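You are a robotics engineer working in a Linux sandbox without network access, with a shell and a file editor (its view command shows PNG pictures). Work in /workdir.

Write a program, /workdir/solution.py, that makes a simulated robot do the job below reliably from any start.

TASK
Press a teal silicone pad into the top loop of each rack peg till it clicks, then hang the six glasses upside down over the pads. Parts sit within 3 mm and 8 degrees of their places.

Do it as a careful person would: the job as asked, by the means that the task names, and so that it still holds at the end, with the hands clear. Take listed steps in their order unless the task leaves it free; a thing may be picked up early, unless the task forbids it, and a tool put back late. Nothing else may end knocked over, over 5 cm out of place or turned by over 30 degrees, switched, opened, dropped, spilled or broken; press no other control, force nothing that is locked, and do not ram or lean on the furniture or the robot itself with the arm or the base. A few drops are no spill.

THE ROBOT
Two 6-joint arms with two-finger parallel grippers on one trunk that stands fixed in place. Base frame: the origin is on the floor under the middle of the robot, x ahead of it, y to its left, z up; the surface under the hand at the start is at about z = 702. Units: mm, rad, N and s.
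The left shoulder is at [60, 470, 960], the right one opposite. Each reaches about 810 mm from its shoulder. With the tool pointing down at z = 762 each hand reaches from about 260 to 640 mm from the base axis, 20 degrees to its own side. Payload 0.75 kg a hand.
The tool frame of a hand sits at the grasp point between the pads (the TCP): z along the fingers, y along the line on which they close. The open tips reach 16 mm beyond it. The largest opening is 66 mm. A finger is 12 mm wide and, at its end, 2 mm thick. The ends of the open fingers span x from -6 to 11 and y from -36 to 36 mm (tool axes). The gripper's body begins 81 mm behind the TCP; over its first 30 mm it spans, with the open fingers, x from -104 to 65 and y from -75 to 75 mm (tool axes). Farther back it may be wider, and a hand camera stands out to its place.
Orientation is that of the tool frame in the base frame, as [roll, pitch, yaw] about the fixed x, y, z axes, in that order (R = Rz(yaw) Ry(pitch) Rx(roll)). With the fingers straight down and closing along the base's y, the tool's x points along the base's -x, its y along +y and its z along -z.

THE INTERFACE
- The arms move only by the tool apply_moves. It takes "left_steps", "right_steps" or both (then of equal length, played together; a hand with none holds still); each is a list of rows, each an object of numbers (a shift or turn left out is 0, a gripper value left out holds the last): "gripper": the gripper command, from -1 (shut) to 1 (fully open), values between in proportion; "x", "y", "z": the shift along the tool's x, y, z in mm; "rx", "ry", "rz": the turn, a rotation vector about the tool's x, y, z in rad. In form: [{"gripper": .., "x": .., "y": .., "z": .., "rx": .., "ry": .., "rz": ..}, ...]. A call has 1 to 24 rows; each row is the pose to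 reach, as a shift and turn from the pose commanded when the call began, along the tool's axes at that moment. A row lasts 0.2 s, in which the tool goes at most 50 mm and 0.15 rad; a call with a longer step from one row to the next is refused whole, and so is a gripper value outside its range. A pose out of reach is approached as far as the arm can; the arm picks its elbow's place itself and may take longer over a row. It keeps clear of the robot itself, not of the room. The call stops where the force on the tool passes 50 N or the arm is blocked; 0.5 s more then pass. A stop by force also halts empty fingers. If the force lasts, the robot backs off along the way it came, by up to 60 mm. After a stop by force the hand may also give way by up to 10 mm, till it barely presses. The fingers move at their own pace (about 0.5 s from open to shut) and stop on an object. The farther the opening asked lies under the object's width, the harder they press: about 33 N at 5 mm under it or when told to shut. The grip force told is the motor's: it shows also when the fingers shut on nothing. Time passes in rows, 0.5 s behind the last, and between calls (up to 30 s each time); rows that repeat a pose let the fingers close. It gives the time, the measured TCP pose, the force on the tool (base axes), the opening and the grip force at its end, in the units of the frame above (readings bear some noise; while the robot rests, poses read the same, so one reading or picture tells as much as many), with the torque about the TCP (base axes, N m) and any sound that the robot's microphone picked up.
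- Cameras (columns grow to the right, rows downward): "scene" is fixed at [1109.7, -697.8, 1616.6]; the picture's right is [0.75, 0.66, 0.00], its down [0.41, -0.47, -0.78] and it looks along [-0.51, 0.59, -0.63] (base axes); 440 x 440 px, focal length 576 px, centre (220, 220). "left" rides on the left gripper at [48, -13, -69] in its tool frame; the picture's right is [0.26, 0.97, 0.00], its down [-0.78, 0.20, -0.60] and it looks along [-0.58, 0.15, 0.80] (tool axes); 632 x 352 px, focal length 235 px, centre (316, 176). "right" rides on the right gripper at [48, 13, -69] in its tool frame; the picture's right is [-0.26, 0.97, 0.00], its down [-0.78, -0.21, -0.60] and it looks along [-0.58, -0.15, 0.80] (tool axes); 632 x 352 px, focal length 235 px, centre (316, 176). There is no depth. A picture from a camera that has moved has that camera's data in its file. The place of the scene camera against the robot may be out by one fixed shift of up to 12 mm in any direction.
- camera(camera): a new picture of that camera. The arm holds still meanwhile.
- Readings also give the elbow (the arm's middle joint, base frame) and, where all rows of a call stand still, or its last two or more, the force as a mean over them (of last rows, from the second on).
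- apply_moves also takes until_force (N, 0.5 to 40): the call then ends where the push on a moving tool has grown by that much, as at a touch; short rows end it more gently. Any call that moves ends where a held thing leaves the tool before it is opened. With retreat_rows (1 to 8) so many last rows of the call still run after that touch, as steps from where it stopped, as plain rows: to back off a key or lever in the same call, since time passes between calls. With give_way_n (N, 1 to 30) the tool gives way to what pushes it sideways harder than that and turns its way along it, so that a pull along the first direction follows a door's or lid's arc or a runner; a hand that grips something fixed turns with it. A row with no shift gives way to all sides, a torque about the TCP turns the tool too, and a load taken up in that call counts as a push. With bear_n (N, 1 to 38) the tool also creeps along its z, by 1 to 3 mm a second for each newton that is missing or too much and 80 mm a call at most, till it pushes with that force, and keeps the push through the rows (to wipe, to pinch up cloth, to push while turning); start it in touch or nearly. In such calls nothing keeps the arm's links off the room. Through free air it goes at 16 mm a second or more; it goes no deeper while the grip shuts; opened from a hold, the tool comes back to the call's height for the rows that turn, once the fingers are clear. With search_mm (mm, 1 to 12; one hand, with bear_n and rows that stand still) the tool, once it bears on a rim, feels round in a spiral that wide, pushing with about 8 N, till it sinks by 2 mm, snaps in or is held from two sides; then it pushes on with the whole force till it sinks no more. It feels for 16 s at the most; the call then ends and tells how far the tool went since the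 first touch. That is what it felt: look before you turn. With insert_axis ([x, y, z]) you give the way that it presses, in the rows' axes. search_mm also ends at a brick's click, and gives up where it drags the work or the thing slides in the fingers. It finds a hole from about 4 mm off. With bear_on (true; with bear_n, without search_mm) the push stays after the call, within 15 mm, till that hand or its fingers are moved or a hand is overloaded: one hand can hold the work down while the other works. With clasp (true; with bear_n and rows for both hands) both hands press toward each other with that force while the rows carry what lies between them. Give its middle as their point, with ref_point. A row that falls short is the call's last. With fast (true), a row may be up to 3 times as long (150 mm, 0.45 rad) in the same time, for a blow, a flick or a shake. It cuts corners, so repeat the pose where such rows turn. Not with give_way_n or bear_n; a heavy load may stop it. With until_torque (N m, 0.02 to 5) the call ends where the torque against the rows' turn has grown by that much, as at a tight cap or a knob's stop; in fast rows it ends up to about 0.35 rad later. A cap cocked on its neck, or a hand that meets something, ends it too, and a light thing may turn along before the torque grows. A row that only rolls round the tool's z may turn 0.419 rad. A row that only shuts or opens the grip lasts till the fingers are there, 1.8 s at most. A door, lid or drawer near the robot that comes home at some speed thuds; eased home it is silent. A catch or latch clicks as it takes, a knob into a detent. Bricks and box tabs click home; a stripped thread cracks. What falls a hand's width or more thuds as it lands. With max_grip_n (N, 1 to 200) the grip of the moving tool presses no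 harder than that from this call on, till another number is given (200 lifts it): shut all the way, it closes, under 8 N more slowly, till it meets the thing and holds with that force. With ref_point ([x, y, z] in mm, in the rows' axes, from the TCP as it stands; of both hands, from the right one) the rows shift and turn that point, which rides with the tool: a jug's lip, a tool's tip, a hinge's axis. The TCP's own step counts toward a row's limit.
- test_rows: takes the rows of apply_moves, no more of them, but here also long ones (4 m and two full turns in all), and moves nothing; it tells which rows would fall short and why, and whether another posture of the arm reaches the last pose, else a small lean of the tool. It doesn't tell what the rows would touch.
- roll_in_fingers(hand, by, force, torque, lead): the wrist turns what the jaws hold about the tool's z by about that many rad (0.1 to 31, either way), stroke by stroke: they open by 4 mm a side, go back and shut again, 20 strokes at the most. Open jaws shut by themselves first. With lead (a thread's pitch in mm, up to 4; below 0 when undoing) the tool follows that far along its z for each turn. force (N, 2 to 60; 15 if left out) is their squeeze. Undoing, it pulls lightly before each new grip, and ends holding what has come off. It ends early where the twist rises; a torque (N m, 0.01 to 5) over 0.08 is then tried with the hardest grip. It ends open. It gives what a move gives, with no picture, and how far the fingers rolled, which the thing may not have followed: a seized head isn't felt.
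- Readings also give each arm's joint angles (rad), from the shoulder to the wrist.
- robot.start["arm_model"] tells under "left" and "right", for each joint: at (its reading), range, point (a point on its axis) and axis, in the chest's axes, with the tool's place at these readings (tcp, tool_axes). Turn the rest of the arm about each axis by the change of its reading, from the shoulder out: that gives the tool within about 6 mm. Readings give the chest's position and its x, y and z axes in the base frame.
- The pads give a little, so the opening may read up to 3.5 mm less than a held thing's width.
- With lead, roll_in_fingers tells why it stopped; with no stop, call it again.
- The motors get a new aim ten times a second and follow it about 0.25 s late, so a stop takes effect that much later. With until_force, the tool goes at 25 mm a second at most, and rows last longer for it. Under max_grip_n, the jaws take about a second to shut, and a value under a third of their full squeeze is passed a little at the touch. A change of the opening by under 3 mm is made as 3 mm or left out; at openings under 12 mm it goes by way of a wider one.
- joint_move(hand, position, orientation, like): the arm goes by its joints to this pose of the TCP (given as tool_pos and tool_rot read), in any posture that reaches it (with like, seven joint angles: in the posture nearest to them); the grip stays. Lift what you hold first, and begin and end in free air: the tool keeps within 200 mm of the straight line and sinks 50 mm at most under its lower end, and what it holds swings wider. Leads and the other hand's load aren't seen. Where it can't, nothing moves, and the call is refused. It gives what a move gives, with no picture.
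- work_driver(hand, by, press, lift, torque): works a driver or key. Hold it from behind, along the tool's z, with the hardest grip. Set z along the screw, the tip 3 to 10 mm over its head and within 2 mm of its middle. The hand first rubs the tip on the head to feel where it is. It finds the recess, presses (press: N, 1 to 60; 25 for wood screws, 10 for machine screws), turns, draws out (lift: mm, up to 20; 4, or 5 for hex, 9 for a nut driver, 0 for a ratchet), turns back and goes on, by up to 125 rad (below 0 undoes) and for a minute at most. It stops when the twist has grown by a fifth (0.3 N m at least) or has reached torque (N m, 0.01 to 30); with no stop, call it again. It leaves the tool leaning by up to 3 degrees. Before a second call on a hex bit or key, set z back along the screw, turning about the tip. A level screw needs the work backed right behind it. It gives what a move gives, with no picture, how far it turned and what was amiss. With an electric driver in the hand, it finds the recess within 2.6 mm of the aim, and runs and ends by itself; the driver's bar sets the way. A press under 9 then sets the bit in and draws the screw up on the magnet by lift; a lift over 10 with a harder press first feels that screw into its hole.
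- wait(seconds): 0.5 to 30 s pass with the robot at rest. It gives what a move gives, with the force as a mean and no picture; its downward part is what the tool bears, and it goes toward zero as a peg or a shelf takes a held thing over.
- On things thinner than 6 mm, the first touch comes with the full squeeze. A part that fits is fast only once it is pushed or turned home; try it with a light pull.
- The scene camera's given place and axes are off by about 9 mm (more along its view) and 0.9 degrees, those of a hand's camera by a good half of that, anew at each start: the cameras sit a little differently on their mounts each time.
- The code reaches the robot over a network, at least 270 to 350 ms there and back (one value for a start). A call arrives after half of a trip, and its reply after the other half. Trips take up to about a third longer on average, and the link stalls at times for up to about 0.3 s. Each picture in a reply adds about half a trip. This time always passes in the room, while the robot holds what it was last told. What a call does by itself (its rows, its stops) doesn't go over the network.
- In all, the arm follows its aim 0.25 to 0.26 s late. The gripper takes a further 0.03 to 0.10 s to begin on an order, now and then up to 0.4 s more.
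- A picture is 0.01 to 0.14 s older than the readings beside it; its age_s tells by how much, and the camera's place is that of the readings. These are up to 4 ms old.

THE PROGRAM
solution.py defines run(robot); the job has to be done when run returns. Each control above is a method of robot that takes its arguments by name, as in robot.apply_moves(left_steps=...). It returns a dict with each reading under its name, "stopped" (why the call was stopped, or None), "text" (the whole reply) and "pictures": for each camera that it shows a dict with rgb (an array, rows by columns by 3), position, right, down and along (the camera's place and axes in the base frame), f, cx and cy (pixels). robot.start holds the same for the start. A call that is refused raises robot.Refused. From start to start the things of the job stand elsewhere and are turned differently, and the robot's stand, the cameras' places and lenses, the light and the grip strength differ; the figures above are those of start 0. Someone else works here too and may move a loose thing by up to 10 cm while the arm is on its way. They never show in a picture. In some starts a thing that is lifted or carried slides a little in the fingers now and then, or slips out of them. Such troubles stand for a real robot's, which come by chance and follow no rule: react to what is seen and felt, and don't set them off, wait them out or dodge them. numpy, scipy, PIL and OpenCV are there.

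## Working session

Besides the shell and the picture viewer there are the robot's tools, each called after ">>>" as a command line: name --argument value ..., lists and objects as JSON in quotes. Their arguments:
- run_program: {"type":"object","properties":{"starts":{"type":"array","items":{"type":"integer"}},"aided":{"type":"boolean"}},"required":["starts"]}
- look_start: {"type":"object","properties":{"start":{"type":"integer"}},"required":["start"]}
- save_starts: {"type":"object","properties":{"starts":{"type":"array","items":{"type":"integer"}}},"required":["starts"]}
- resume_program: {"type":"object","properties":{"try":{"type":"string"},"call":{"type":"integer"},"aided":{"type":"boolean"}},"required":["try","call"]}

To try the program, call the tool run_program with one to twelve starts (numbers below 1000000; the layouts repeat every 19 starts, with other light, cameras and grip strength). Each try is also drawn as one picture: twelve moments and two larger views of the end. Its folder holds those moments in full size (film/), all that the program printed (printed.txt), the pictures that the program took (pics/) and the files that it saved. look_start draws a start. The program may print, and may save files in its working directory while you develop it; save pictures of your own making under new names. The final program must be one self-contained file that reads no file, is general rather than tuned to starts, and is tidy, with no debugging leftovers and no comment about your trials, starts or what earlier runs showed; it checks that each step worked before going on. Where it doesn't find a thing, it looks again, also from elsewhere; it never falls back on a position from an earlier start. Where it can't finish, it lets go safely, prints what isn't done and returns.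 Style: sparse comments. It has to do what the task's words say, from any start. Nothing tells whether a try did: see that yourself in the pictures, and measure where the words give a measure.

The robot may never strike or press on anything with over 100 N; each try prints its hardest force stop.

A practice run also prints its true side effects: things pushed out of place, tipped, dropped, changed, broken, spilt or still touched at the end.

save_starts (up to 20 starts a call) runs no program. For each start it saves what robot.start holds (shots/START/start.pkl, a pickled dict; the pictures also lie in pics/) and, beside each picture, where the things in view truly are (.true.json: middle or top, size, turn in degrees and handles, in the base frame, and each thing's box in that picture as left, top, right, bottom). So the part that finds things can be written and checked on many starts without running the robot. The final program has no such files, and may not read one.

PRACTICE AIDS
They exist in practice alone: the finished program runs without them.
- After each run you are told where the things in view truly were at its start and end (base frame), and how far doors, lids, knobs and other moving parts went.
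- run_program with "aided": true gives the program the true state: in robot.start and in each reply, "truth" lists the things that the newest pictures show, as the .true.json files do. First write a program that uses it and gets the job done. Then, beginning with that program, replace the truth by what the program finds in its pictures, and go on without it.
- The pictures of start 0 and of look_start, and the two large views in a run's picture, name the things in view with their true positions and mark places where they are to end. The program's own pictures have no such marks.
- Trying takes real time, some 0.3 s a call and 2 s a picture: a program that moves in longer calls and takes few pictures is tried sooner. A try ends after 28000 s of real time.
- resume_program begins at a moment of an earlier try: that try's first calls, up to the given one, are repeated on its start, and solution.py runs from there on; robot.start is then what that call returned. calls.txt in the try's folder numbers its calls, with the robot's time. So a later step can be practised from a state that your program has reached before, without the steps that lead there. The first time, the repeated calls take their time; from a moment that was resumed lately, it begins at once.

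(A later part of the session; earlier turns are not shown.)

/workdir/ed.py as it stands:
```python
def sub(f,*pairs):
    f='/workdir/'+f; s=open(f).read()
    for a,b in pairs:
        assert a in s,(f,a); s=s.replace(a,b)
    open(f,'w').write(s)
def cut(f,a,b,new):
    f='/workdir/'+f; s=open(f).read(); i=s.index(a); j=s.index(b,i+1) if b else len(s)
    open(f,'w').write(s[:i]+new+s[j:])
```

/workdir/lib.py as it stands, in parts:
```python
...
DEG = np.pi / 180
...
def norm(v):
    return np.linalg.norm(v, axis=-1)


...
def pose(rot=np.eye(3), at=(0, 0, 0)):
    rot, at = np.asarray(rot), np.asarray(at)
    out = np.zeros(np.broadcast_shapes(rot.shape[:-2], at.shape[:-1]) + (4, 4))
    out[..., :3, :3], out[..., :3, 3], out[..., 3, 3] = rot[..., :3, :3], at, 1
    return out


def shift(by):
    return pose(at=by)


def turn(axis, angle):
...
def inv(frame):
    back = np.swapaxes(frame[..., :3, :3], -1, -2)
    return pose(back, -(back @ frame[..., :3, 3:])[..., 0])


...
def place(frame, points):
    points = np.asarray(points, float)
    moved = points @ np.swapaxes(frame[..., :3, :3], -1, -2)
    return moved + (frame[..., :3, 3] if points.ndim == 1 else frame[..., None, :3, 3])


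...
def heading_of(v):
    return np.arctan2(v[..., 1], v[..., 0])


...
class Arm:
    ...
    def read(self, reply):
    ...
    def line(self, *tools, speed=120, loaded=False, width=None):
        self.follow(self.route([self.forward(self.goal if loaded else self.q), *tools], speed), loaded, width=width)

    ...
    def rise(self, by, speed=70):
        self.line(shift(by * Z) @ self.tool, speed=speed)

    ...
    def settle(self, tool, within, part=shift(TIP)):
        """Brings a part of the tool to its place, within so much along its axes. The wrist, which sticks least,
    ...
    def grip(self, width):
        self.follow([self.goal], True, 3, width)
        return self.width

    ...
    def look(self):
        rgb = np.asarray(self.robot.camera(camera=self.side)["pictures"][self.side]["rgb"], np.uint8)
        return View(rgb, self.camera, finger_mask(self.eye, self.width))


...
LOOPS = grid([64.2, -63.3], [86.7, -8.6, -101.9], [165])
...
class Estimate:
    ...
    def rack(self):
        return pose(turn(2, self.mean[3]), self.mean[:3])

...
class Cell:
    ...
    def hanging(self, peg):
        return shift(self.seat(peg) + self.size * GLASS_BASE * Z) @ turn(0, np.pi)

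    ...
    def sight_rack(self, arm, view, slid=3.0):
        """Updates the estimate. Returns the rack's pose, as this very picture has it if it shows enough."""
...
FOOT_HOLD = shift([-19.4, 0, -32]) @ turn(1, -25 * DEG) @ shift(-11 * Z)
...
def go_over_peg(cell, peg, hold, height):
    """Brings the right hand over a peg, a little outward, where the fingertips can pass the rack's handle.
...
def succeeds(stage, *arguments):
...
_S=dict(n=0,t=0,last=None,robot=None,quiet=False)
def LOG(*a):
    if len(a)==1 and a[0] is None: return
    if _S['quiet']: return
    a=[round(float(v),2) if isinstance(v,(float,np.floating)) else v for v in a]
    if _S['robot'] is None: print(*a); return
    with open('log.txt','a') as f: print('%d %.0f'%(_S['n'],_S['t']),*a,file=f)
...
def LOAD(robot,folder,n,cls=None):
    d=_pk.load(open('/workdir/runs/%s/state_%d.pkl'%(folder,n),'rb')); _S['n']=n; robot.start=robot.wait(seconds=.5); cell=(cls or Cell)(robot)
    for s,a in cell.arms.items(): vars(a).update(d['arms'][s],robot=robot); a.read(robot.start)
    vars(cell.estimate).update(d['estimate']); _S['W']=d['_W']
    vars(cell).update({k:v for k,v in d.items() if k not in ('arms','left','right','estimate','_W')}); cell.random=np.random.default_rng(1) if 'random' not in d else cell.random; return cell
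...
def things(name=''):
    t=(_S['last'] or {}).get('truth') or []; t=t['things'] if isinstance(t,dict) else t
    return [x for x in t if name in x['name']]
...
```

```bash
cd /workdir; ./L 111 | tail -32
```

```text
/workdir/runs/111_start102
609 1398 q [0.77 0.46 1.24 1.26 1.37 -0.08] z 1106 g [0.11 -0.96 0.27] w 0.0 [-3.17 -4.85 -0.03 -6.38 0.24 2.49] 0.12
611 1400 q [0.77 0.46 1.2 1.16 1.38 0.03] z 1100 g [0.1 -0.92 0.37] w 0.0 [-4.04 -3.95 -0.08 -6.91 0.01 2.31] 0.17
613 1404 q [0.78 0.48 1.13 1.06 1.4 0.15] z 1091 g [0.09 -0.88 0.47] w 0.0 [-4.21 -3.46 -0.11 -8.54 -0.2 2.35] 0.15
615 1406 q [0.8 0.5 1.07 0.95 1.43 0.26] z 1088 g [0.09 -0.82 0.56] w 0.0 [-3.28 -3.55 -0.09 -8.63 -0.37 3.51] 0.17
617 1409 q [0.81 0.52 0.99 0.85 1.49 0.37] z 1085 g [0.09 -0.76 0.65] w 0.0 [-3.59 -3.89 -0.08 -8.33 -0.46 3.51] 0.15
619 1412 q [0.83 0.56 0.89 0.77 1.56 0.48] z 1083 g [0.09 -0.69 0.72] w 0.0 [-3.7 -4.29 -0.08 -7.68 -0.42 3.34] 0.13
621 1415 q [0.85 0.59 0.8 0.69 1.63 0.57] z 1081 g [0.09 -0.61 0.79] w 0.0 [-3.58 -3.84 -0.08 -8.21 -0.47 3.38] 0.11
623 1418 q [0.87 0.65 0.66 0.61 1.74 0.67] z 1079 g [0.09 -0.52 0.85] w 0.0 [-3.47 -3.6 -0.08 -8.77 -0.55 3.89] 0.08
625 1420 q [0.89 0.77 0.41 0.56 1.9 0.79] z 1077 g [0.08 -0.43 0.9 ] w 0.0 [-3.56 -3.95 -0.07 -8. -0.76 3.09] 0.04
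Broke off a step: the right arm can't reach
```

```bash
cd /workdir && grep -a "SAVED\|nudged" runs/109_start102/log.txt | awk '$1>470 && $1<570'; cat > t/e42.py <<'E'
FROM=('109_start102',563)
def H(tilt,h,t): return shift([-2-.362*t,0,16-t])@turn(1,-tilt*DEG)@shift(-h*Z)
def cap(robot,arm,n):
    r=robot.apply_moves(right_steps=[{'gripper':-1.0},{}],max_grip_n=n); arm.read(r); return r
def trial(robot,cell,peg,hold,spin,tag):
    arm=cell.right
    glass=cell.rack@cell.hanging(peg)@turn(2,np.pi*(LOOPS[peg,0]>0)+spin*DEG)
    arm.line(glass@shift(-30*Z)@inv(hold),speed=100); arm.look()
    t=min(things('emboss'),key=lambda t:norm(t['centre']-glass[:3,3])); c=place(_S['W'],t['centre'])
    seen=pose(glass,[c[0],c[1],glass[2,3]])
    tool=seen@inv(hold); arm.line(shift(15*Z)@tool,speed=40); arm.settle(shift(15*Z)@tool,(2,1,3),hold); arm.line(tool,speed=40); arm.settle(tool,(1.6,1,1.6),hold)
    w=arm.grip(0); arm.line(shift(7*Z)@glass@inv(hold),speed=30); up=(arm.tool@hold)[2,3]-glass[2,3]; F=[]
    for n in (20,17,14.5,12.5,10.5,9,7.5,6,5,4,3):
        r=cap(robot,arm,n)
        if r['stopped'] or arm.width<w-.45: break
        F.append(arm.width)
    arm.read(robot.apply_moves(right_steps=[{'gripper':1.0},{},{}],max_grip_n=200))
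    LOG('TRIAL',tag,'spin',spin,'yaw',round((t['yaw']-heading_of(glass[:3,0])/DEG)%360),'w',w,'up',up,'lost at',n,r['right_grip_force'],r['right_width'],r['right_force'][2])
    arm.rise(28)
def _run(robot):
    cell=LOAD(robot,*FROM); arm=cell.right; peg=1
    go_over_peg(cell,peg,FOOT_HOLD,120); arm.rise(-82)
    for spin in (-20,-15,-10,-5,0,5,10,15,20):
        succeeds(trial,robot,cell,peg,H(25,11,48),spin,'25/11/48')
E
python build.py t/e42.py
```

```text
518 1088 SAVED 518 fit_next_pad
518 1088 SAVED 518 hang_next_glass
563 1203   nudged [0.63 1.83]
563 1203 SAVED 563 hang_next_glass
```

>>> resume_program --try "109_start102" --call 563 --aided true

```text
start 102: the program ran to its end; ended at 1442 s after 144 calls; force stops 0; side effects: drip tray was pushed out of place; picture: runs/112_start102/film.png
truly, at the start (base frame, mm): embossed glass middle [473.0, 445.0, 747.0], turned 47.0 degrees; embossed glass middle [676.0, 390.0, 747.0], turned -178.0 degrees; embossed glass middle [382.0, 210.0, 747.0], turned 95.0 degrees; embossed glass middle [612.0, 133.0, 747.0], turned 13.0 degrees; embossed glass middle [651.0, 253.0, 747.0], turned 76.0 degrees; embossed glass middle [533.0, 236.0, 747.0], turned 7.0 degrees; silicone pad middle [541.0, -317.0, 703.0], turned 0.0 degrees; silicone pad middle [436.0, -158.0, 703.0], turned 127.0 degrees; silicone pad middle [285.0, -168.0, 703.0], turned -75.0 degrees; silicone pad middle [459.0, -297.0, 703.0], turned -115.0 degrees; silicone pad middle [443.0, -237.0, 703.0], turned -88.0 degrees; silicone pad middle [550.0, -384.0, 703.0], turned -99.0 degrees; glass rack middle [578.0, -60.0, 810.0], turned -83.0 degrees
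truly, at the end (base frame, mm): embossed glass middle [473.0, 445.0, 747.0], turned 47.0 degrees; embossed glass middle [676.0, 390.0, 747.0], turned -178.0 degrees; embossed glass middle [427.0, -227.0, 830.0], turned 160.0 degrees; embossed glass middle [612.0, 133.0, 747.0], turned 13.0 degrees; embossed glass middle [651.0, 253.0, 747.0], turned 76.0 degrees; embossed glass middle [533.0, 236.0, 747.0], turned 7.0 degrees; silicone pad middle [423.0, -225.0, 865.0], turned 17.0 degrees; silicone pad middle [492.0, -160.0, 865.0], turned 29.0 degrees; silicone pad middle [267.0, -194.0, 865.0], turned -99.0 degrees; silicone pad middle [405.0, -66.0, 865.0], turned -71.0 degrees; silicone pad middle [355.0, -288.0, 865.0], turned -57.0 degrees; silicone pad middle [335.0, -131.0, 865.0], turned -25.0 degrees; glass rack middle [386.0, -172.0, 810.0], turned -137.0 degrees; drip tray middle [387.0, -171.0, 703.0], turned -137.0 degrees; folded paper middle [591.0, -360.0, 701.0], its own corners [[587.0, -297.0, 708.0], [589.0, -423.0, 695.0], [596.0, -423.0, 695.0], [592.0, -297.0, 708.0]], 100% lying open; folded paper middle [679.0, -284.0, 701.0], its own corners [[621.0, -342.0, 695.0], [713.0, -287.0, 695.0], [678.0, -249.0, 695.0], [618.0, -338.0, 695.0]], 100% lying open
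truly, parts that move: tea box flap turns from 0 (shut) to 160 (open) degrees: 119.5 at the start, 119.5 to 119.5 on the way, 119.5 at the end; left table drawer slides from 0 (shut) to 440 (open) mm: 76.9 at the start, 76.9 to 76.9 on the way, 76.9 at the end
```

```bash
cd /workdir; ./L 112 | tail -32
```

```text
/workdir/runs/112_start102
564 1204 hang 1 0.0 14.89 0.7
586 1240 TRIAL 25/11/48 spin -20 yaw 45 w 62.5 up 3.18 lost at 5 4.5 60.8 -5.7
596 1258 TRIAL 25/11/48 spin -15 yaw 50 w 62.5 up -0.17 lost at 20 23.4 61.9 -6.2
616 1290 TRIAL 25/11/48 spin -10 yaw 52 w 61.6 up 1.17 lost at 3 5.1 61.5 -7.1
633 1317 TRIAL 25/11/48 spin -5 yaw 51 w 61.3 up 3.23 lost at 7.5 5.3 60.8 -5.6
648 1342 TRIAL 25/11/48 spin 0 yaw 50 w 62.5 up -0.11 lost at 9 8.6 61.8 -7.4
661 1364 TRIAL 25/11/48 spin 5 yaw 51 w 61.8 up 2.62 lost at 12.5 15.0 61.3 -1.9
675 1388 TRIAL 25/11/48 spin 10 yaw 52 w 63.8 up 2.8 lost at 20 24.8 61.9 -4.0
693 1417 TRIAL 25/11/48 spin 15 yaw 52 w 61.3 up 2.71 lost at 7.5 7.6 60.4 -3.3
706 1439 TRIAL 25/11/48 spin 20 yaw 50 w 62.2 up 2.57 lost at 12.5 10.7 61.3 -2.4
```

```bash
cd /workdir && python - <<'E'
from ed import *
sub('t/e42.py',("w=arm.grip(0); arm.line(shift(7*Z)@glass@inv(hold),speed=30);","w0=arm.grip(0); arm.line(shift(16*Z)@glass@inv(hold),speed=30); w=arm.width;"),
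("arm.width<w-.45","arm.width<w-.8"),("    arm.read(robot.apply_moves(right_steps=[{'gripper':1.0}","    arm.look(); t2=min(things('emboss'),key=lambda t:norm(t['centre']-glass[:3,3]))\n    arm.read(robot.apply_moves(right_steps=[{'gripper':1.0}"),
("'w',w,'up',up,","'w',w0,w,'up',up,t2['centre'][2]-t['centre'][2],'tilt',t2['tilt'],'dyaw',t2['yaw']-t['yaw'],"),
("(20,17,14.5,12.5,10.5,9,7.5,6,5,4,3)","(20,16,13,10.5,8.5,7,5.5,4,3)"),
("for spin in (-20,-15,-10,-5,0,5,10,15,20):","for spin in (0,0,4,12,24,8,-12,13,-17):"))
E
python build.py t/e42.py
```

```text
(no output)
```

>>> resume_program --try "109_start102" --call 563 --aided true

```text
start 102: the program ran to its end; ended at 1423 s after 129 calls; force stops 0; side effects: drip tray was pushed out of place; glass rack is still touched; picture: runs/113_start102/film.png
truly, at the start (base frame, mm): embossed glass middle [473.0, 445.0, 747.0], turned 47.0 degrees; embossed glass middle [676.0, 390.0, 747.0], turned -178.0 degrees; embossed glass middle [382.0, 210.0, 747.0], turned 95.0 degrees; embossed glass middle [612.0, 133.0, 747.0], turned 13.0 degrees; embossed glass middle [651.0, 253.0, 747.0], turned 76.0 degrees; embossed glass middle [533.0, 236.0, 747.0], turned 7.0 degrees; silicone pad middle [541.0, -317.0, 703.0], turned 0.0 degrees; silicone pad middle [436.0, -158.0, 703.0], turned 127.0 degrees; silicone pad middle [285.0, -168.0, 703.0], turned -75.0 degrees; silicone pad middle [459.0, -297.0, 703.0], turned -115.0 degrees; silicone pad middle [443.0, -237.0, 703.0], turned -88.0 degrees; silicone pad middle [550.0, -384.0, 703.0], turned -99.0 degrees; glass rack middle [578.0, -60.0, 810.0], turned -83.0 degrees
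truly, at the end (base frame, mm): embossed glass middle [473.0, 445.0, 747.0], turned 47.0 degrees; embossed glass middle [676.0, 390.0, 747.0], turned -178.0 degrees; embossed glass middle [435.0, -227.0, 830.0], turned -173.0 degrees; embossed glass middle [612.0, 133.0, 747.0], turned 13.0 degrees; embossed glass middle [651.0, 253.0, 747.0], turned 76.0 degrees; embossed glass middle [533.0, 236.0, 747.0], turned 7.0 degrees; silicone pad middle [494.0, -168.0, 865.0], turned 29.0 degrees; silicone pad middle [269.0, -204.0, 865.0], turned -99.0 degrees; silicone pad middle [406.0, -75.0, 865.0], turned -70.0 degrees; silicone pad middle [357.0, -297.0, 865.0], turned -57.0 degrees; silicone pad middle [337.0, -140.0, 865.0], turned -25.0 degrees; glass rack middle [387.0, -180.0, 810.0], turned -137.0 degrees; drip tray middle [387.0, -181.0, 703.0], turned -137.0 degrees; folded paper middle [591.0, -360.0, 701.0], its own corners [[587.0, -297.0, 708.0], [589.0, -423.0, 695.0], [596.0, -423.0, 695.0], [592.0, -297.0, 708.0]], 100% lying open; folded paper middle [679.0, -284.0, 701.0], its own corners [[621.0, -342.0, 695.0], [713.0, -287.0, 695.0], [678.0, -249.0, 695.0], [618.0, -338.0, 695.0]], 100% lying open; folded paper middle [642.0, -405.0, 698.0], its own corners [[652.0, -344.0, 695.0], [625.0, -465.0, 703.0], [632.0, -466.0, 703.0], [658.0, -345.0, 696.0]], 100% lying open
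```

```bash
cd /workdir; ./L 113 | tail -32
```

```text
/workdir/runs/113_start102
564 1204 hang 1 0.0 14.89 0.7
578 1227 TRIAL 25/11/48 spin 0 yaw 65 w 62.1 62.1 up 8.0 4.0 tilt 165 dyaw 3.0 lost at 10.5 9.6 60.4 -6.6
594 1252 TRIAL 25/11/48 spin 0 yaw 67 w 62.5 62.5 up 7.64 0.0 tilt 180 dyaw -2.0 lost at 5.5 2.6 49.9 -3.1
605 1271 TRIAL 25/11/48 spin 4 yaw 63 w 63.0 62.8 up 8.22 6.0 tilt 164 dyaw 4.0 lost at 16 13.2 60.4 -5.4
617 1292 TRIAL 25/11/48 spin 12 yaw 74 w 61.6 61.6 up 6.76 4.0 tilt 167 dyaw -5.0 lost at 16 14.2 60.1 -6.8
630 1315 ! stopped in row 1 (right hand): the held thing left the tool; the commanded pose is now the measured one None
632 1318 TRIAL 25/11/48 spin 24 yaw 81 w 64.0 64.0 up 9.68 0.0 tilt 180 dyaw -2.0 lost at 10.5 0.1 21.8 -1.3
644 1340 ! stopped in row 2 (right hand): the held thing left the tool; the commanded pose is now the measured one None
646 1342 TRIAL 25/11/48 spin 8 yaw 62 w 63.0 61.9 up 11.77 0.0 tilt 180 dyaw 11.0 lost at 13 0.3 23.8 1.6
659 1366 TRIAL 25/11/48 spin -12 yaw 52 w 62.1 61.8 up 7.19 5.0 tilt 167 dyaw -6.0 lost at 10.5 9.1 60.1 -6.7
675 1393 TRIAL 25/11/48 spin 13 yaw 70 w 62.4 62.4 up 8.12 6.0 tilt 168 dyaw -2.0 lost at 10.5 9.4 61.0 -6.9
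689 1418 ! stopped in row 2 (right hand): the held thing left the tool; the commanded pose is now the measured one None
691 1420 TRIAL 25/11/48 spin -17 yaw 36 w 62.1 62.1 up 7.39 0.0 tilt 180 dyaw 5.0 lost at 7 2.7 49.4 0.2
```

```bash
cd /workdir && cat > t/e42.py <<'E'
FROM=('109_start102',607)
def H(tilt,h,t): return shift([-2-.362*t,0,16-t])@turn(1,-tilt*DEG)@shift(-h*Z)
def cap(robot,arm,n):
    r=robot.apply_moves(right_steps=[{'gripper':-1.0},{}],max_grip_n=n); arm.read(r); return r
def trial(robot,cell,peg,hold,spin,tag):
    arm=cell.right
    want=lambda: cell.rack@cell.hanging(peg)@turn(2,np.pi*(LOOPS[peg,0]>0)+spin*DEG)
    glass=want(); arm.line(glass@shift(-18*Z)@inv(hold),speed=60); cell.sight_rack(arm,arm.look()); glass=want()
    t=min(things('emboss'),key=lambda t:norm(t['centre']-glass[:3,3])); c=place(_S['W'],t['centre'])
    seen=pose(glass,[c[0],c[1],glass[2,3]])
    tool=seen@inv(hold); arm.line(shift(12*Z)@tool,speed=40); arm.line(tool,speed=40); arm.settle(tool,(1.6,1,1.6),hold)
    w0=arm.grip(0); arm.line(shift(18*Z)@glass@inv(hold),speed=30); w=arm.width; up=(arm.tool@hold)[2,3]-glass[2,3]
    for n in (18,14,11,8.5,6.5,5,3.5):
        r=cap(robot,arm,n)
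        if r['stopped'] or arm.width<w-2.5: break
    arm.look(); t2=min(things('emboss'),key=lambda t:norm(t['centre']-glass[:3,3]))
    arm.read(robot.apply_moves(right_steps=[{'gripper':1.0},{},{}],max_grip_n=200))
    LOG('TRIAL',tag,'spin',spin,'yaw',round((t['yaw']-heading_of(glass[:3,0])/DEG)%360),'w',w0,w,'up',round(up),t2['centre'][2]-t['centre'][2],'tilt',t2['tilt'],'dx',round((place(_S['W'],t2['centre'])-glass[:3,3])@glass[:3,0]),'lost at',n,r['right_grip_force'],r['right_width'])
    arm.rise(6)
def _run(robot):
    cell=LOAD(robot,*FROM); arm=cell.right; peg=4
    go_over_peg(cell,peg,FOOT_HOLD,120); arm.rise(-92)
    for g in ((25,11,48),(35,13,50),(45,15,52),(35,20,55)):
      for spin in (0,12,24,5,-12):
        succeeds(trial,robot,cell,peg,H(*g),spin,g)
E
python build.py t/e42.py
```

```text
(no output)
```

>>> resume_program --try "109_start102" --call 607 --aided true

```text
start 102: the program ran to its end; ended at 1820 s after 304 calls; force stops 0; side effects: drip tray was pushed out of place; picture: runs/114_start102/film.png
truly, at the start (base frame, mm): embossed glass middle [473.0, 445.0, 747.0], turned 47.0 degrees; embossed glass middle [676.0, 390.0, 747.0], turned -178.0 degrees; embossed glass middle [382.0, 210.0, 747.0], turned 95.0 degrees; embossed glass middle [612.0, 133.0, 747.0], turned 13.0 degrees; embossed glass middle [651.0, 253.0, 747.0], turned 76.0 degrees; embossed glass middle [533.0, 236.0, 747.0], turned 7.0 degrees; silicone pad middle [541.0, -317.0, 703.0], turned 0.0 degrees; silicone pad middle [436.0, -158.0, 703.0], turned 127.0 degrees; silicone pad middle [285.0, -168.0, 703.0], turned -75.0 degrees; silicone pad middle [459.0, -297.0, 703.0], turned -115.0 degrees; silicone pad middle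 [443.0, -237.0, 703.0], turned -88.0 degrees; silicone pad middle [550.0, -384.0, 703.0], turned -99.0 degrees; glass rack middle [578.0, -60.0, 810.0], turned -83.0 degrees
truly, at the end (base frame, mm): embossed glass middle [317.0, -99.0, 830.0], turned 99.0 degrees; embossed glass middle [676.0, 390.0, 747.0], turned -178.0 degrees; embossed glass middle [411.0, -198.0, 830.0], turned -163.0 degrees; embossed glass middle [612.0, 133.0, 747.0], turned 13.0 degrees; embossed glass middle [651.0, 253.0, 747.0], turned 76.0 degrees; embossed glass middle [533.0, 236.0, 747.0], turned 7.0 degrees; silicone pad middle [482.0, -135.0, 865.0], turned 27.0 degrees; silicone pad middle [257.0, -164.0, 865.0], turned -100.0 degrees; silicone pad middle [397.0, -39.0, 865.0], turned -72.0 degrees; silicone pad middle [342.0, -260.0, 865.0], turned -58.0 degrees; glass rack middle [375.0, -144.0, 810.0], turned -138.0 degrees; drip tray middle [377.0, -144.0, 703.0], turned -138.0 degrees; folded paper middle [591.0, -360.0, 701.0], its own corners [[587.0, -297.0, 708.0], [589.0, -423.0, 695.0], [596.0, -423.0, 695.0], [592.0, -297.0, 708.0]], 100% lying open; folded paper middle [679.0, -284.0, 701.0], its own corners [[621.0, -342.0, 695.0], [713.0, -287.0, 695.0], [678.0, -249.0, 695.0], [618.0, -338.0, 695.0]], 100% lying open; folded paper middle [655.0, -386.0, 703.0], its own corners [[594.0, -381.0, 701.0], [683.0, -409.0, 700.0], [688.0, -372.0, 698.0], [594.0, -376.0, 700.0]], 100% lying open; folded paper middle [642.0, -405.0, 698.0], its own corners [[652.0, -344.0, 695.0], [625.0, -465.0, 703.0], [632.0, -466.0, 703.0], [658.0, -345.0, 696.0]], 100% lying open
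```

```bash
cd /workdir; ./L 114 | grep -v "left the tool" | tail -32
```

```text
/workdir/runs/114_start102
608 1312 hang 4 0.0 14.52 0.71
624 1339 TRIAL (25, 11, 48) spin 0 yaw 134 w 63.6 63.6 up 10 0.0 tilt 180 dx -7 lost at 5 4.4 48.9
642 1368 TRIAL (25, 11, 48) spin 12 yaw 157 w 63.3 63.3 up 14 0.0 tilt 180 dx -7 lost at 5 4.0 50.2
655 1391 TRIAL (25, 11, 48) spin 24 yaw 169 w 64.2 64.2 up 11 0.0 tilt 180 dx -12 lost at 11 3.3 43.2
668 1414 TRIAL (25, 11, 48) spin 5 yaw 149 w 64.6 64.6 up 10 0.0 tilt 180 dx -13 lost at 11 2.7 44.7
681 1437 TRIAL (25, 11, 48) spin -12 yaw 144 w 65.0 64.8 up 9 0.0 tilt 180 dx -10 lost at 11 3.7 49.4
697 1463 TRIAL (35, 13, 50) spin 0 yaw 157 w 63.4 63.4 up 12 0.0 tilt 180 dx -4 lost at 5 4.4 49.8
714 1491 TRIAL (35, 13, 50) spin 12 yaw 169 w 64.3 64.3 up 12 0.0 tilt 180 dx -5 lost at 6.5 4.6 49.5
727 1514 TRIAL (35, 13, 50) spin 24 yaw 174 w 63.4 63.4 up 9 0.0 tilt 180 dx -13 lost at 11 2.3 29.2
743 1541 TRIAL (35, 13, 50) spin 5 yaw 161 w 62.8 62.7 up 10 0.0 tilt 180 dx -5 lost at 5 3.8 51.9
759 1568 TRIAL (35, 13, 50) spin -12 yaw 141 w 64.0 62.8 up 11 0.0 tilt 180 dx -7 lost at 5 1.2 48.0
774 1592 TRIAL (45, 15, 52) spin 0 yaw 149 w 63.4 63.4 up 10 0.0 tilt 180 dx -5 lost at 5 3.8 49.6
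790 1619 TRIAL (45, 15, 52) spin 12 yaw 161 w 62.8 62.8 up 11 0.0 tilt 180 dx -4 lost at 5 0.4 52.4
806 1644 TRIAL (45, 15, 52) spin 24 yaw 172 w 63.1 63.1 up 10 0.0 tilt 180 dx -4 lost at 5 0.1 50.7
823 1673 TRIAL (45, 15, 52) spin 5 yaw 154 w 62.8 62.8 up 12 0.0 tilt 180 dx -4 lost at 5 0.5 50.5
841 1702 TRIAL (45, 15, 52) spin -12 yaw 139 w 62.8 62.8 up 11 12.0 tilt 178 dx 0 lost at 3.5 5.5 63.1
853 1722 TRIAL (35, 20, 55) spin 0 yaw 150 w 63.4 63.4 up 8 4.0 tilt 169 dx 1 lost at 11 9.9 60.6
867 1746 TRIAL (35, 20, 55) spin 12 yaw 166 w 63.4 63.4 up 10 0.0 tilt 180 dx -7 lost at 6.5 2.0 53.5
882 1770 TRIAL (35, 20, 55) spin 24 yaw 175 w 61.9 61.9 up 13 0.0 tilt 178 dx -4 lost at 5 4.5 58.8
896 1794 TRIAL (35, 20, 55) spin 5 yaw 160 w 61.9 61.9 up 11 1.0 tilt 174 dx -4 lost at 6.5 6.5 58.9
910 1818 TRIAL (35, 20, 55) spin -12 yaw 139 w 61.6 61.6 up 11 4.0 tilt 162 dx 2 lost at 11 9.6 58.9
```

```bash
cd /workdir && python - <<'E'
from ed import *
sub('t/e42.py',("((25,11,48),(35,13,50),(45,15,52),(35,20,55))","((40,11,52),(33,7,48),(45,10,52),(25,6,45))"),("(0,12,24,5,-12)","(0,15,-3,9,-12,3,-10,8)"),("(18,14,11,8.5,6.5,5,3.5)","(16,12.5,10,8,6.5,5)"))
E
python build.py t/e42.py; grep -n "def handle" -B12 -A12 src/d_rack.py
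```

```text
1-# ---- The rack: x across it, y along its handle, z up from the table
2-
3-LOOPS = grid([64.2, -63.3], [86.7, -8.6, -101.9], [165])
4-
5-
6:def handle(y):
7-    return np.c_[0 * y, y, 198.2 + 28 * np.cos(np.minimum(np.abs(y) / 42.1, np.pi / 2))]
8-
9-
10-def rack_wires():
11-    """Rows of point, tangent and radius."""
12-    rows = []
13-
14-    def wire(points, radius):
15-        points = np.asarray(points, float)
16-        rows.append(np.c_[(points[1:] + points[:-1]) / 2, unit(np.diff(points, axis=0)), [radius] * (len(points) - 1)])
17-
18-    for loop in LOOPS:
```

>>> resume_program --try "109_start102" --call 607 --aided true

```text
start 102: the program ran to its end; ended at 2092 s after 430 calls; force stops 12, the hardest at 55 N; side effects: drip tray was pushed out of place; glass rack is still touched; picture: runs/115_start102/film.png
truly, at the start (base frame, mm): embossed glass middle [473.0, 445.0, 747.0], turned 47.0 degrees; embossed glass middle [676.0, 390.0, 747.0], turned -178.0 degrees; embossed glass middle [382.0, 210.0, 747.0], turned 95.0 degrees; embossed glass middle [612.0, 133.0, 747.0], turned 13.0 degrees; embossed glass middle [651.0, 253.0, 747.0], turned 76.0 degrees; embossed glass middle [533.0, 236.0, 747.0], turned 7.0 degrees; silicone pad middle [541.0, -317.0, 703.0], turned 0.0 degrees; silicone pad middle [436.0, -158.0, 703.0], turned 127.0 degrees; silicone pad middle [285.0, -168.0, 703.0], turned -75.0 degrees; silicone pad middle [459.0, -297.0, 703.0], turned -115.0 degrees; silicone pad middle [443.0, -237.0, 703.0], turned -88.0 degrees; silicone pad middle [550.0, -384.0, 703.0], turned -99.0 degrees; glass rack middle [578.0, -60.0, 810.0], turned -83.0 degrees
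truly, at the end (base frame, mm): embossed glass middle [263.0, -74.0, 830.0], turned 147.0 degrees; embossed glass middle [676.0, 390.0, 747.0], turned -178.0 degrees; embossed glass middle [379.0, -117.0, 830.0], turned -132.0 degrees; embossed glass middle [612.0, 133.0, 747.0], turned 13.0 degrees; embossed glass middle [651.0, 253.0, 747.0], turned 76.0 degrees; embossed glass middle [533.0, 236.0, 747.0], turned 7.0 degrees; silicone pad middle [406.0, -30.0, 865.0], turned 59.0 degrees; silicone pad middle [230.0, -174.0, 865.0], turned -68.0 degrees; silicone pad middle [283.0, 6.0, 865.0], turned -40.0 degrees; silicone pad middle [353.0, -210.0, 865.0], turned -26.0 degrees; glass rack middle [320.0, -94.0, 810.0], turned -106.0 degrees; drip tray middle [320.0, -96.0, 703.0], turned -106.0 degrees; folded paper middle [591.0, -360.0, 701.0], its own corners [[587.0, -297.0, 708.0], [589.0, -423.0, 695.0], [596.0, -423.0, 695.0], [592.0, -297.0, 708.0]], 100% lying open
he stop); the commanded pose is now the measured one
Broke off a step: the right arm was stopped in row 4 (right hand): the force on the tool passed its limit at 50 N (the readings are from after the stop); the commanded pose is now the measured one
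Broke off a step: the right arm was stopped in row 5 (right hand): the force on the tool passed its limit at 50 N (the readings are from after the stop); the commanded pose is now the measured one
Broke off a step: the right arm was stopped in row 3 (right hand): the force on the tool passed its limit at 50 N (the readings are from after the stop); the commanded pose is now the measured one
Broke off a step: the right arm was stopped in row 5 (right hand): the force on the tool passed its limit at 50 N (the readings are from after the stop); the commanded pose is now the measured one
Broke off a step: the right arm was stopped in row 4 (right hand): the force on the tool passed its limit at 52 N (the readings are from after the stop); the commanded pose is now the measured one
Broke off a step: the right arm was stopped in row 2 (right hand): the force on the tool passed its limit at 50 N (the readings are from after the stop); the commanded pose is now the measured one
Broke off a step: the right arm was stopped in row 3 (right hand): the force on the tool passed its limit at 50 N (the readings are from after the stop); the commanded pose is now the measured one
Broke off a step: the right arm was stopped in row 5 (right hand): the force on the tool passed its limit at 50 N (the readings are from after the stop); the commanded pose is now the measured one
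Broke off a step: the right arm was stopped in row 6 (right hand): the held thing left the tool; the commanded pose is now the measured one
Broke off a step: the right arm was stopped in row 5 (right hand): the held thing left the tool; the commanded pose is now the measured one
Broke off a step: the right arm was stopped in row 5 (right hand): the force on the tool passed its limit at 50 N (the readings are from after the stop); the commanded pose is now the measured one
Broke off a step: the right arm was stopped in row 4 (right hand): the force on the tool passed its limit at 52 N (the readings are from after the stop); the commanded pose is now the measured one
Broke off a step: the right arm was stopped in row 2 (right hand): the force on the tool passed its limit at 55 N (the readings are from after the stop); the commanded pose is now the measured one
```

```bash
cd /workdir; ./L 115 | grep -v "left the tool" | tail -34 | cut -d' ' -f4-
```

```text
right hand out of reach, approached as far as the arm can row 2 (row 2: the arm would meet the robot's body; short by 6.0 mm and 0.017 rad)
right hand out of reach, approached as far as the arm can row 2 (row 2: the arm would meet the robot's body; short by 6.0 mm and 0.017 rad)
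right hand out of reach, approached as far as the arm can row 2 (row 2: the arm would meet the robot's body; short by 6.0 mm and 0.017 rad)
right hand out of reach, approached as far as the arm can row 2 (row 2: the arm would meet the robot's body; short by 7.0 mm and 0.017 rad)
right hand out of reach, approached as far as the arm can row 2 (row 2: the arm would meet the robot's body; short by 6.0 mm and 0.017 rad)
right hand out of reach, approached as far as the arm can row 2 (row 2: the arm would meet the robot's body; short by 6.0 mm and 0.017 rad)
right hand out of reach, approached as far as the arm can row 2 (row 2: the arm would meet the robot's body; short by 6.0 mm and 0.017 rad)
right hand out of reach, approached as far as the arm can row 2 (row 2: the arm would meet the robot's body; short by 6.0 mm and 0.017 rad)
right hand out of reach, approached as far as the arm can row 2 (row 2: the arm would meet the robot's body; short by 6.0 mm and 0.017 rad)
right hand out of reach, approached as far as the arm can row 2 (row 2: the arm would meet the robot's body; short by 5.0 mm and 0.017 rad)
12 [-3.86 2.97 9.74]
(45, 10, 52) spin -10 yaw 156 w 0.0 0.0 up 9 0.0 tilt 167 dx -34 lost at 5 19.4 0.0
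right hand out of reach, approached as far as the arm can row 3 (row 3: the arm would meet the robot's body; short by 4.0 mm and 0.0 rad)
right hand out of reach, approached as far as the arm can row 2 (row 2: the arm would meet the robot's body; short by 4.0 mm and 0.0 rad)
right hand out of reach, approached as far as the arm can row 2 (row 2: the arm would meet the robot's body; short by 5.0 mm and 0.0 rad)
right hand out of reach, approached as far as the arm can row 2 (row 2: the arm would meet the robot's body; short by 5.0 mm and 0.0 rad)
right hand out of reach, approached as far as the arm can row 2 (row 2: the arm would meet the robot's body; short by 4.0 mm and 0.0 rad)
right hand out of reach, approached as far as the arm can row 2 (row 2: the arm would meet the robot's body; short by 4.0 mm and 0.0 rad)
right hand out of reach, approached as far as the arm can row 2 (row 2: the arm would meet the robot's body; short by 5.0 mm and 0.0 rad)
right hand out of reach, approached as far as the arm can row 2 (row 2: the arm would meet the robot's body; short by 5.0 mm and 0.0 rad)
right hand out of reach, approached as far as the arm can row 2 (row 2: the arm would meet the robot's body; short by 5.0 mm and 0.0 rad)
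12 [-0.86 1.07 4.9 ]
(45, 10, 52) spin 8 yaw 165 w 21.8 0.0 up 7 0.0 tilt 165 dx -51 lost at 5 17.8 0.0
(25, 6, 45) spin 0 yaw 147 w 65.5 61.3 up 12 -1.0 tilt 173 dx -17 lost at 6.5 0.3 43.8
(25, 6, 45) spin 15 yaw 139 w 64.3 61.3 up 9 0.0 tilt 176 dx -15 lost at 8 2.4 44.9
stopped in row 5 (right hand): the force on the tool passed its limit at 50 N (the readings are from after the stop); the commanded pose is now the measured on
stopped in row 4 (right hand): the force on the tool passed its limit at 52 N (the readings are from after the stop); the commanded pose is now the measured on
stopped in row 2 (right hand): the force on the tool passed its limit at 55 N (the readings are from after the stop); the commanded pose is now the measured on
9 [0.14 -0.78 -2.45]
(25, 6, 45) spin -10 yaw 143 w 0.0 0.0 up 26 0.0 tilt 179 dx -39 lost at 5 19.6 0.0
(25, 6, 45) spin 8 yaw 176 w 64.0 63.4 up 13 0.0 tilt 174 dx -13 lost at 8 1.2 34.4
step: the right arm was stopped in row 5 (right hand): the force on the tool passed its limit at 50 N (the readings are from after the stop); the commanded pose is now the measured one
step: the right arm was stopped in row 4 (right hand): the force on the tool passed its limit at 52 N (the readings are from after the stop); the commanded pose is now the measured one
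step: the right arm was stopped in row 2 (right hand): the force on the tool passed its limit at 55 N (the readings are from after the stop); the commanded pose is now the measured one
```

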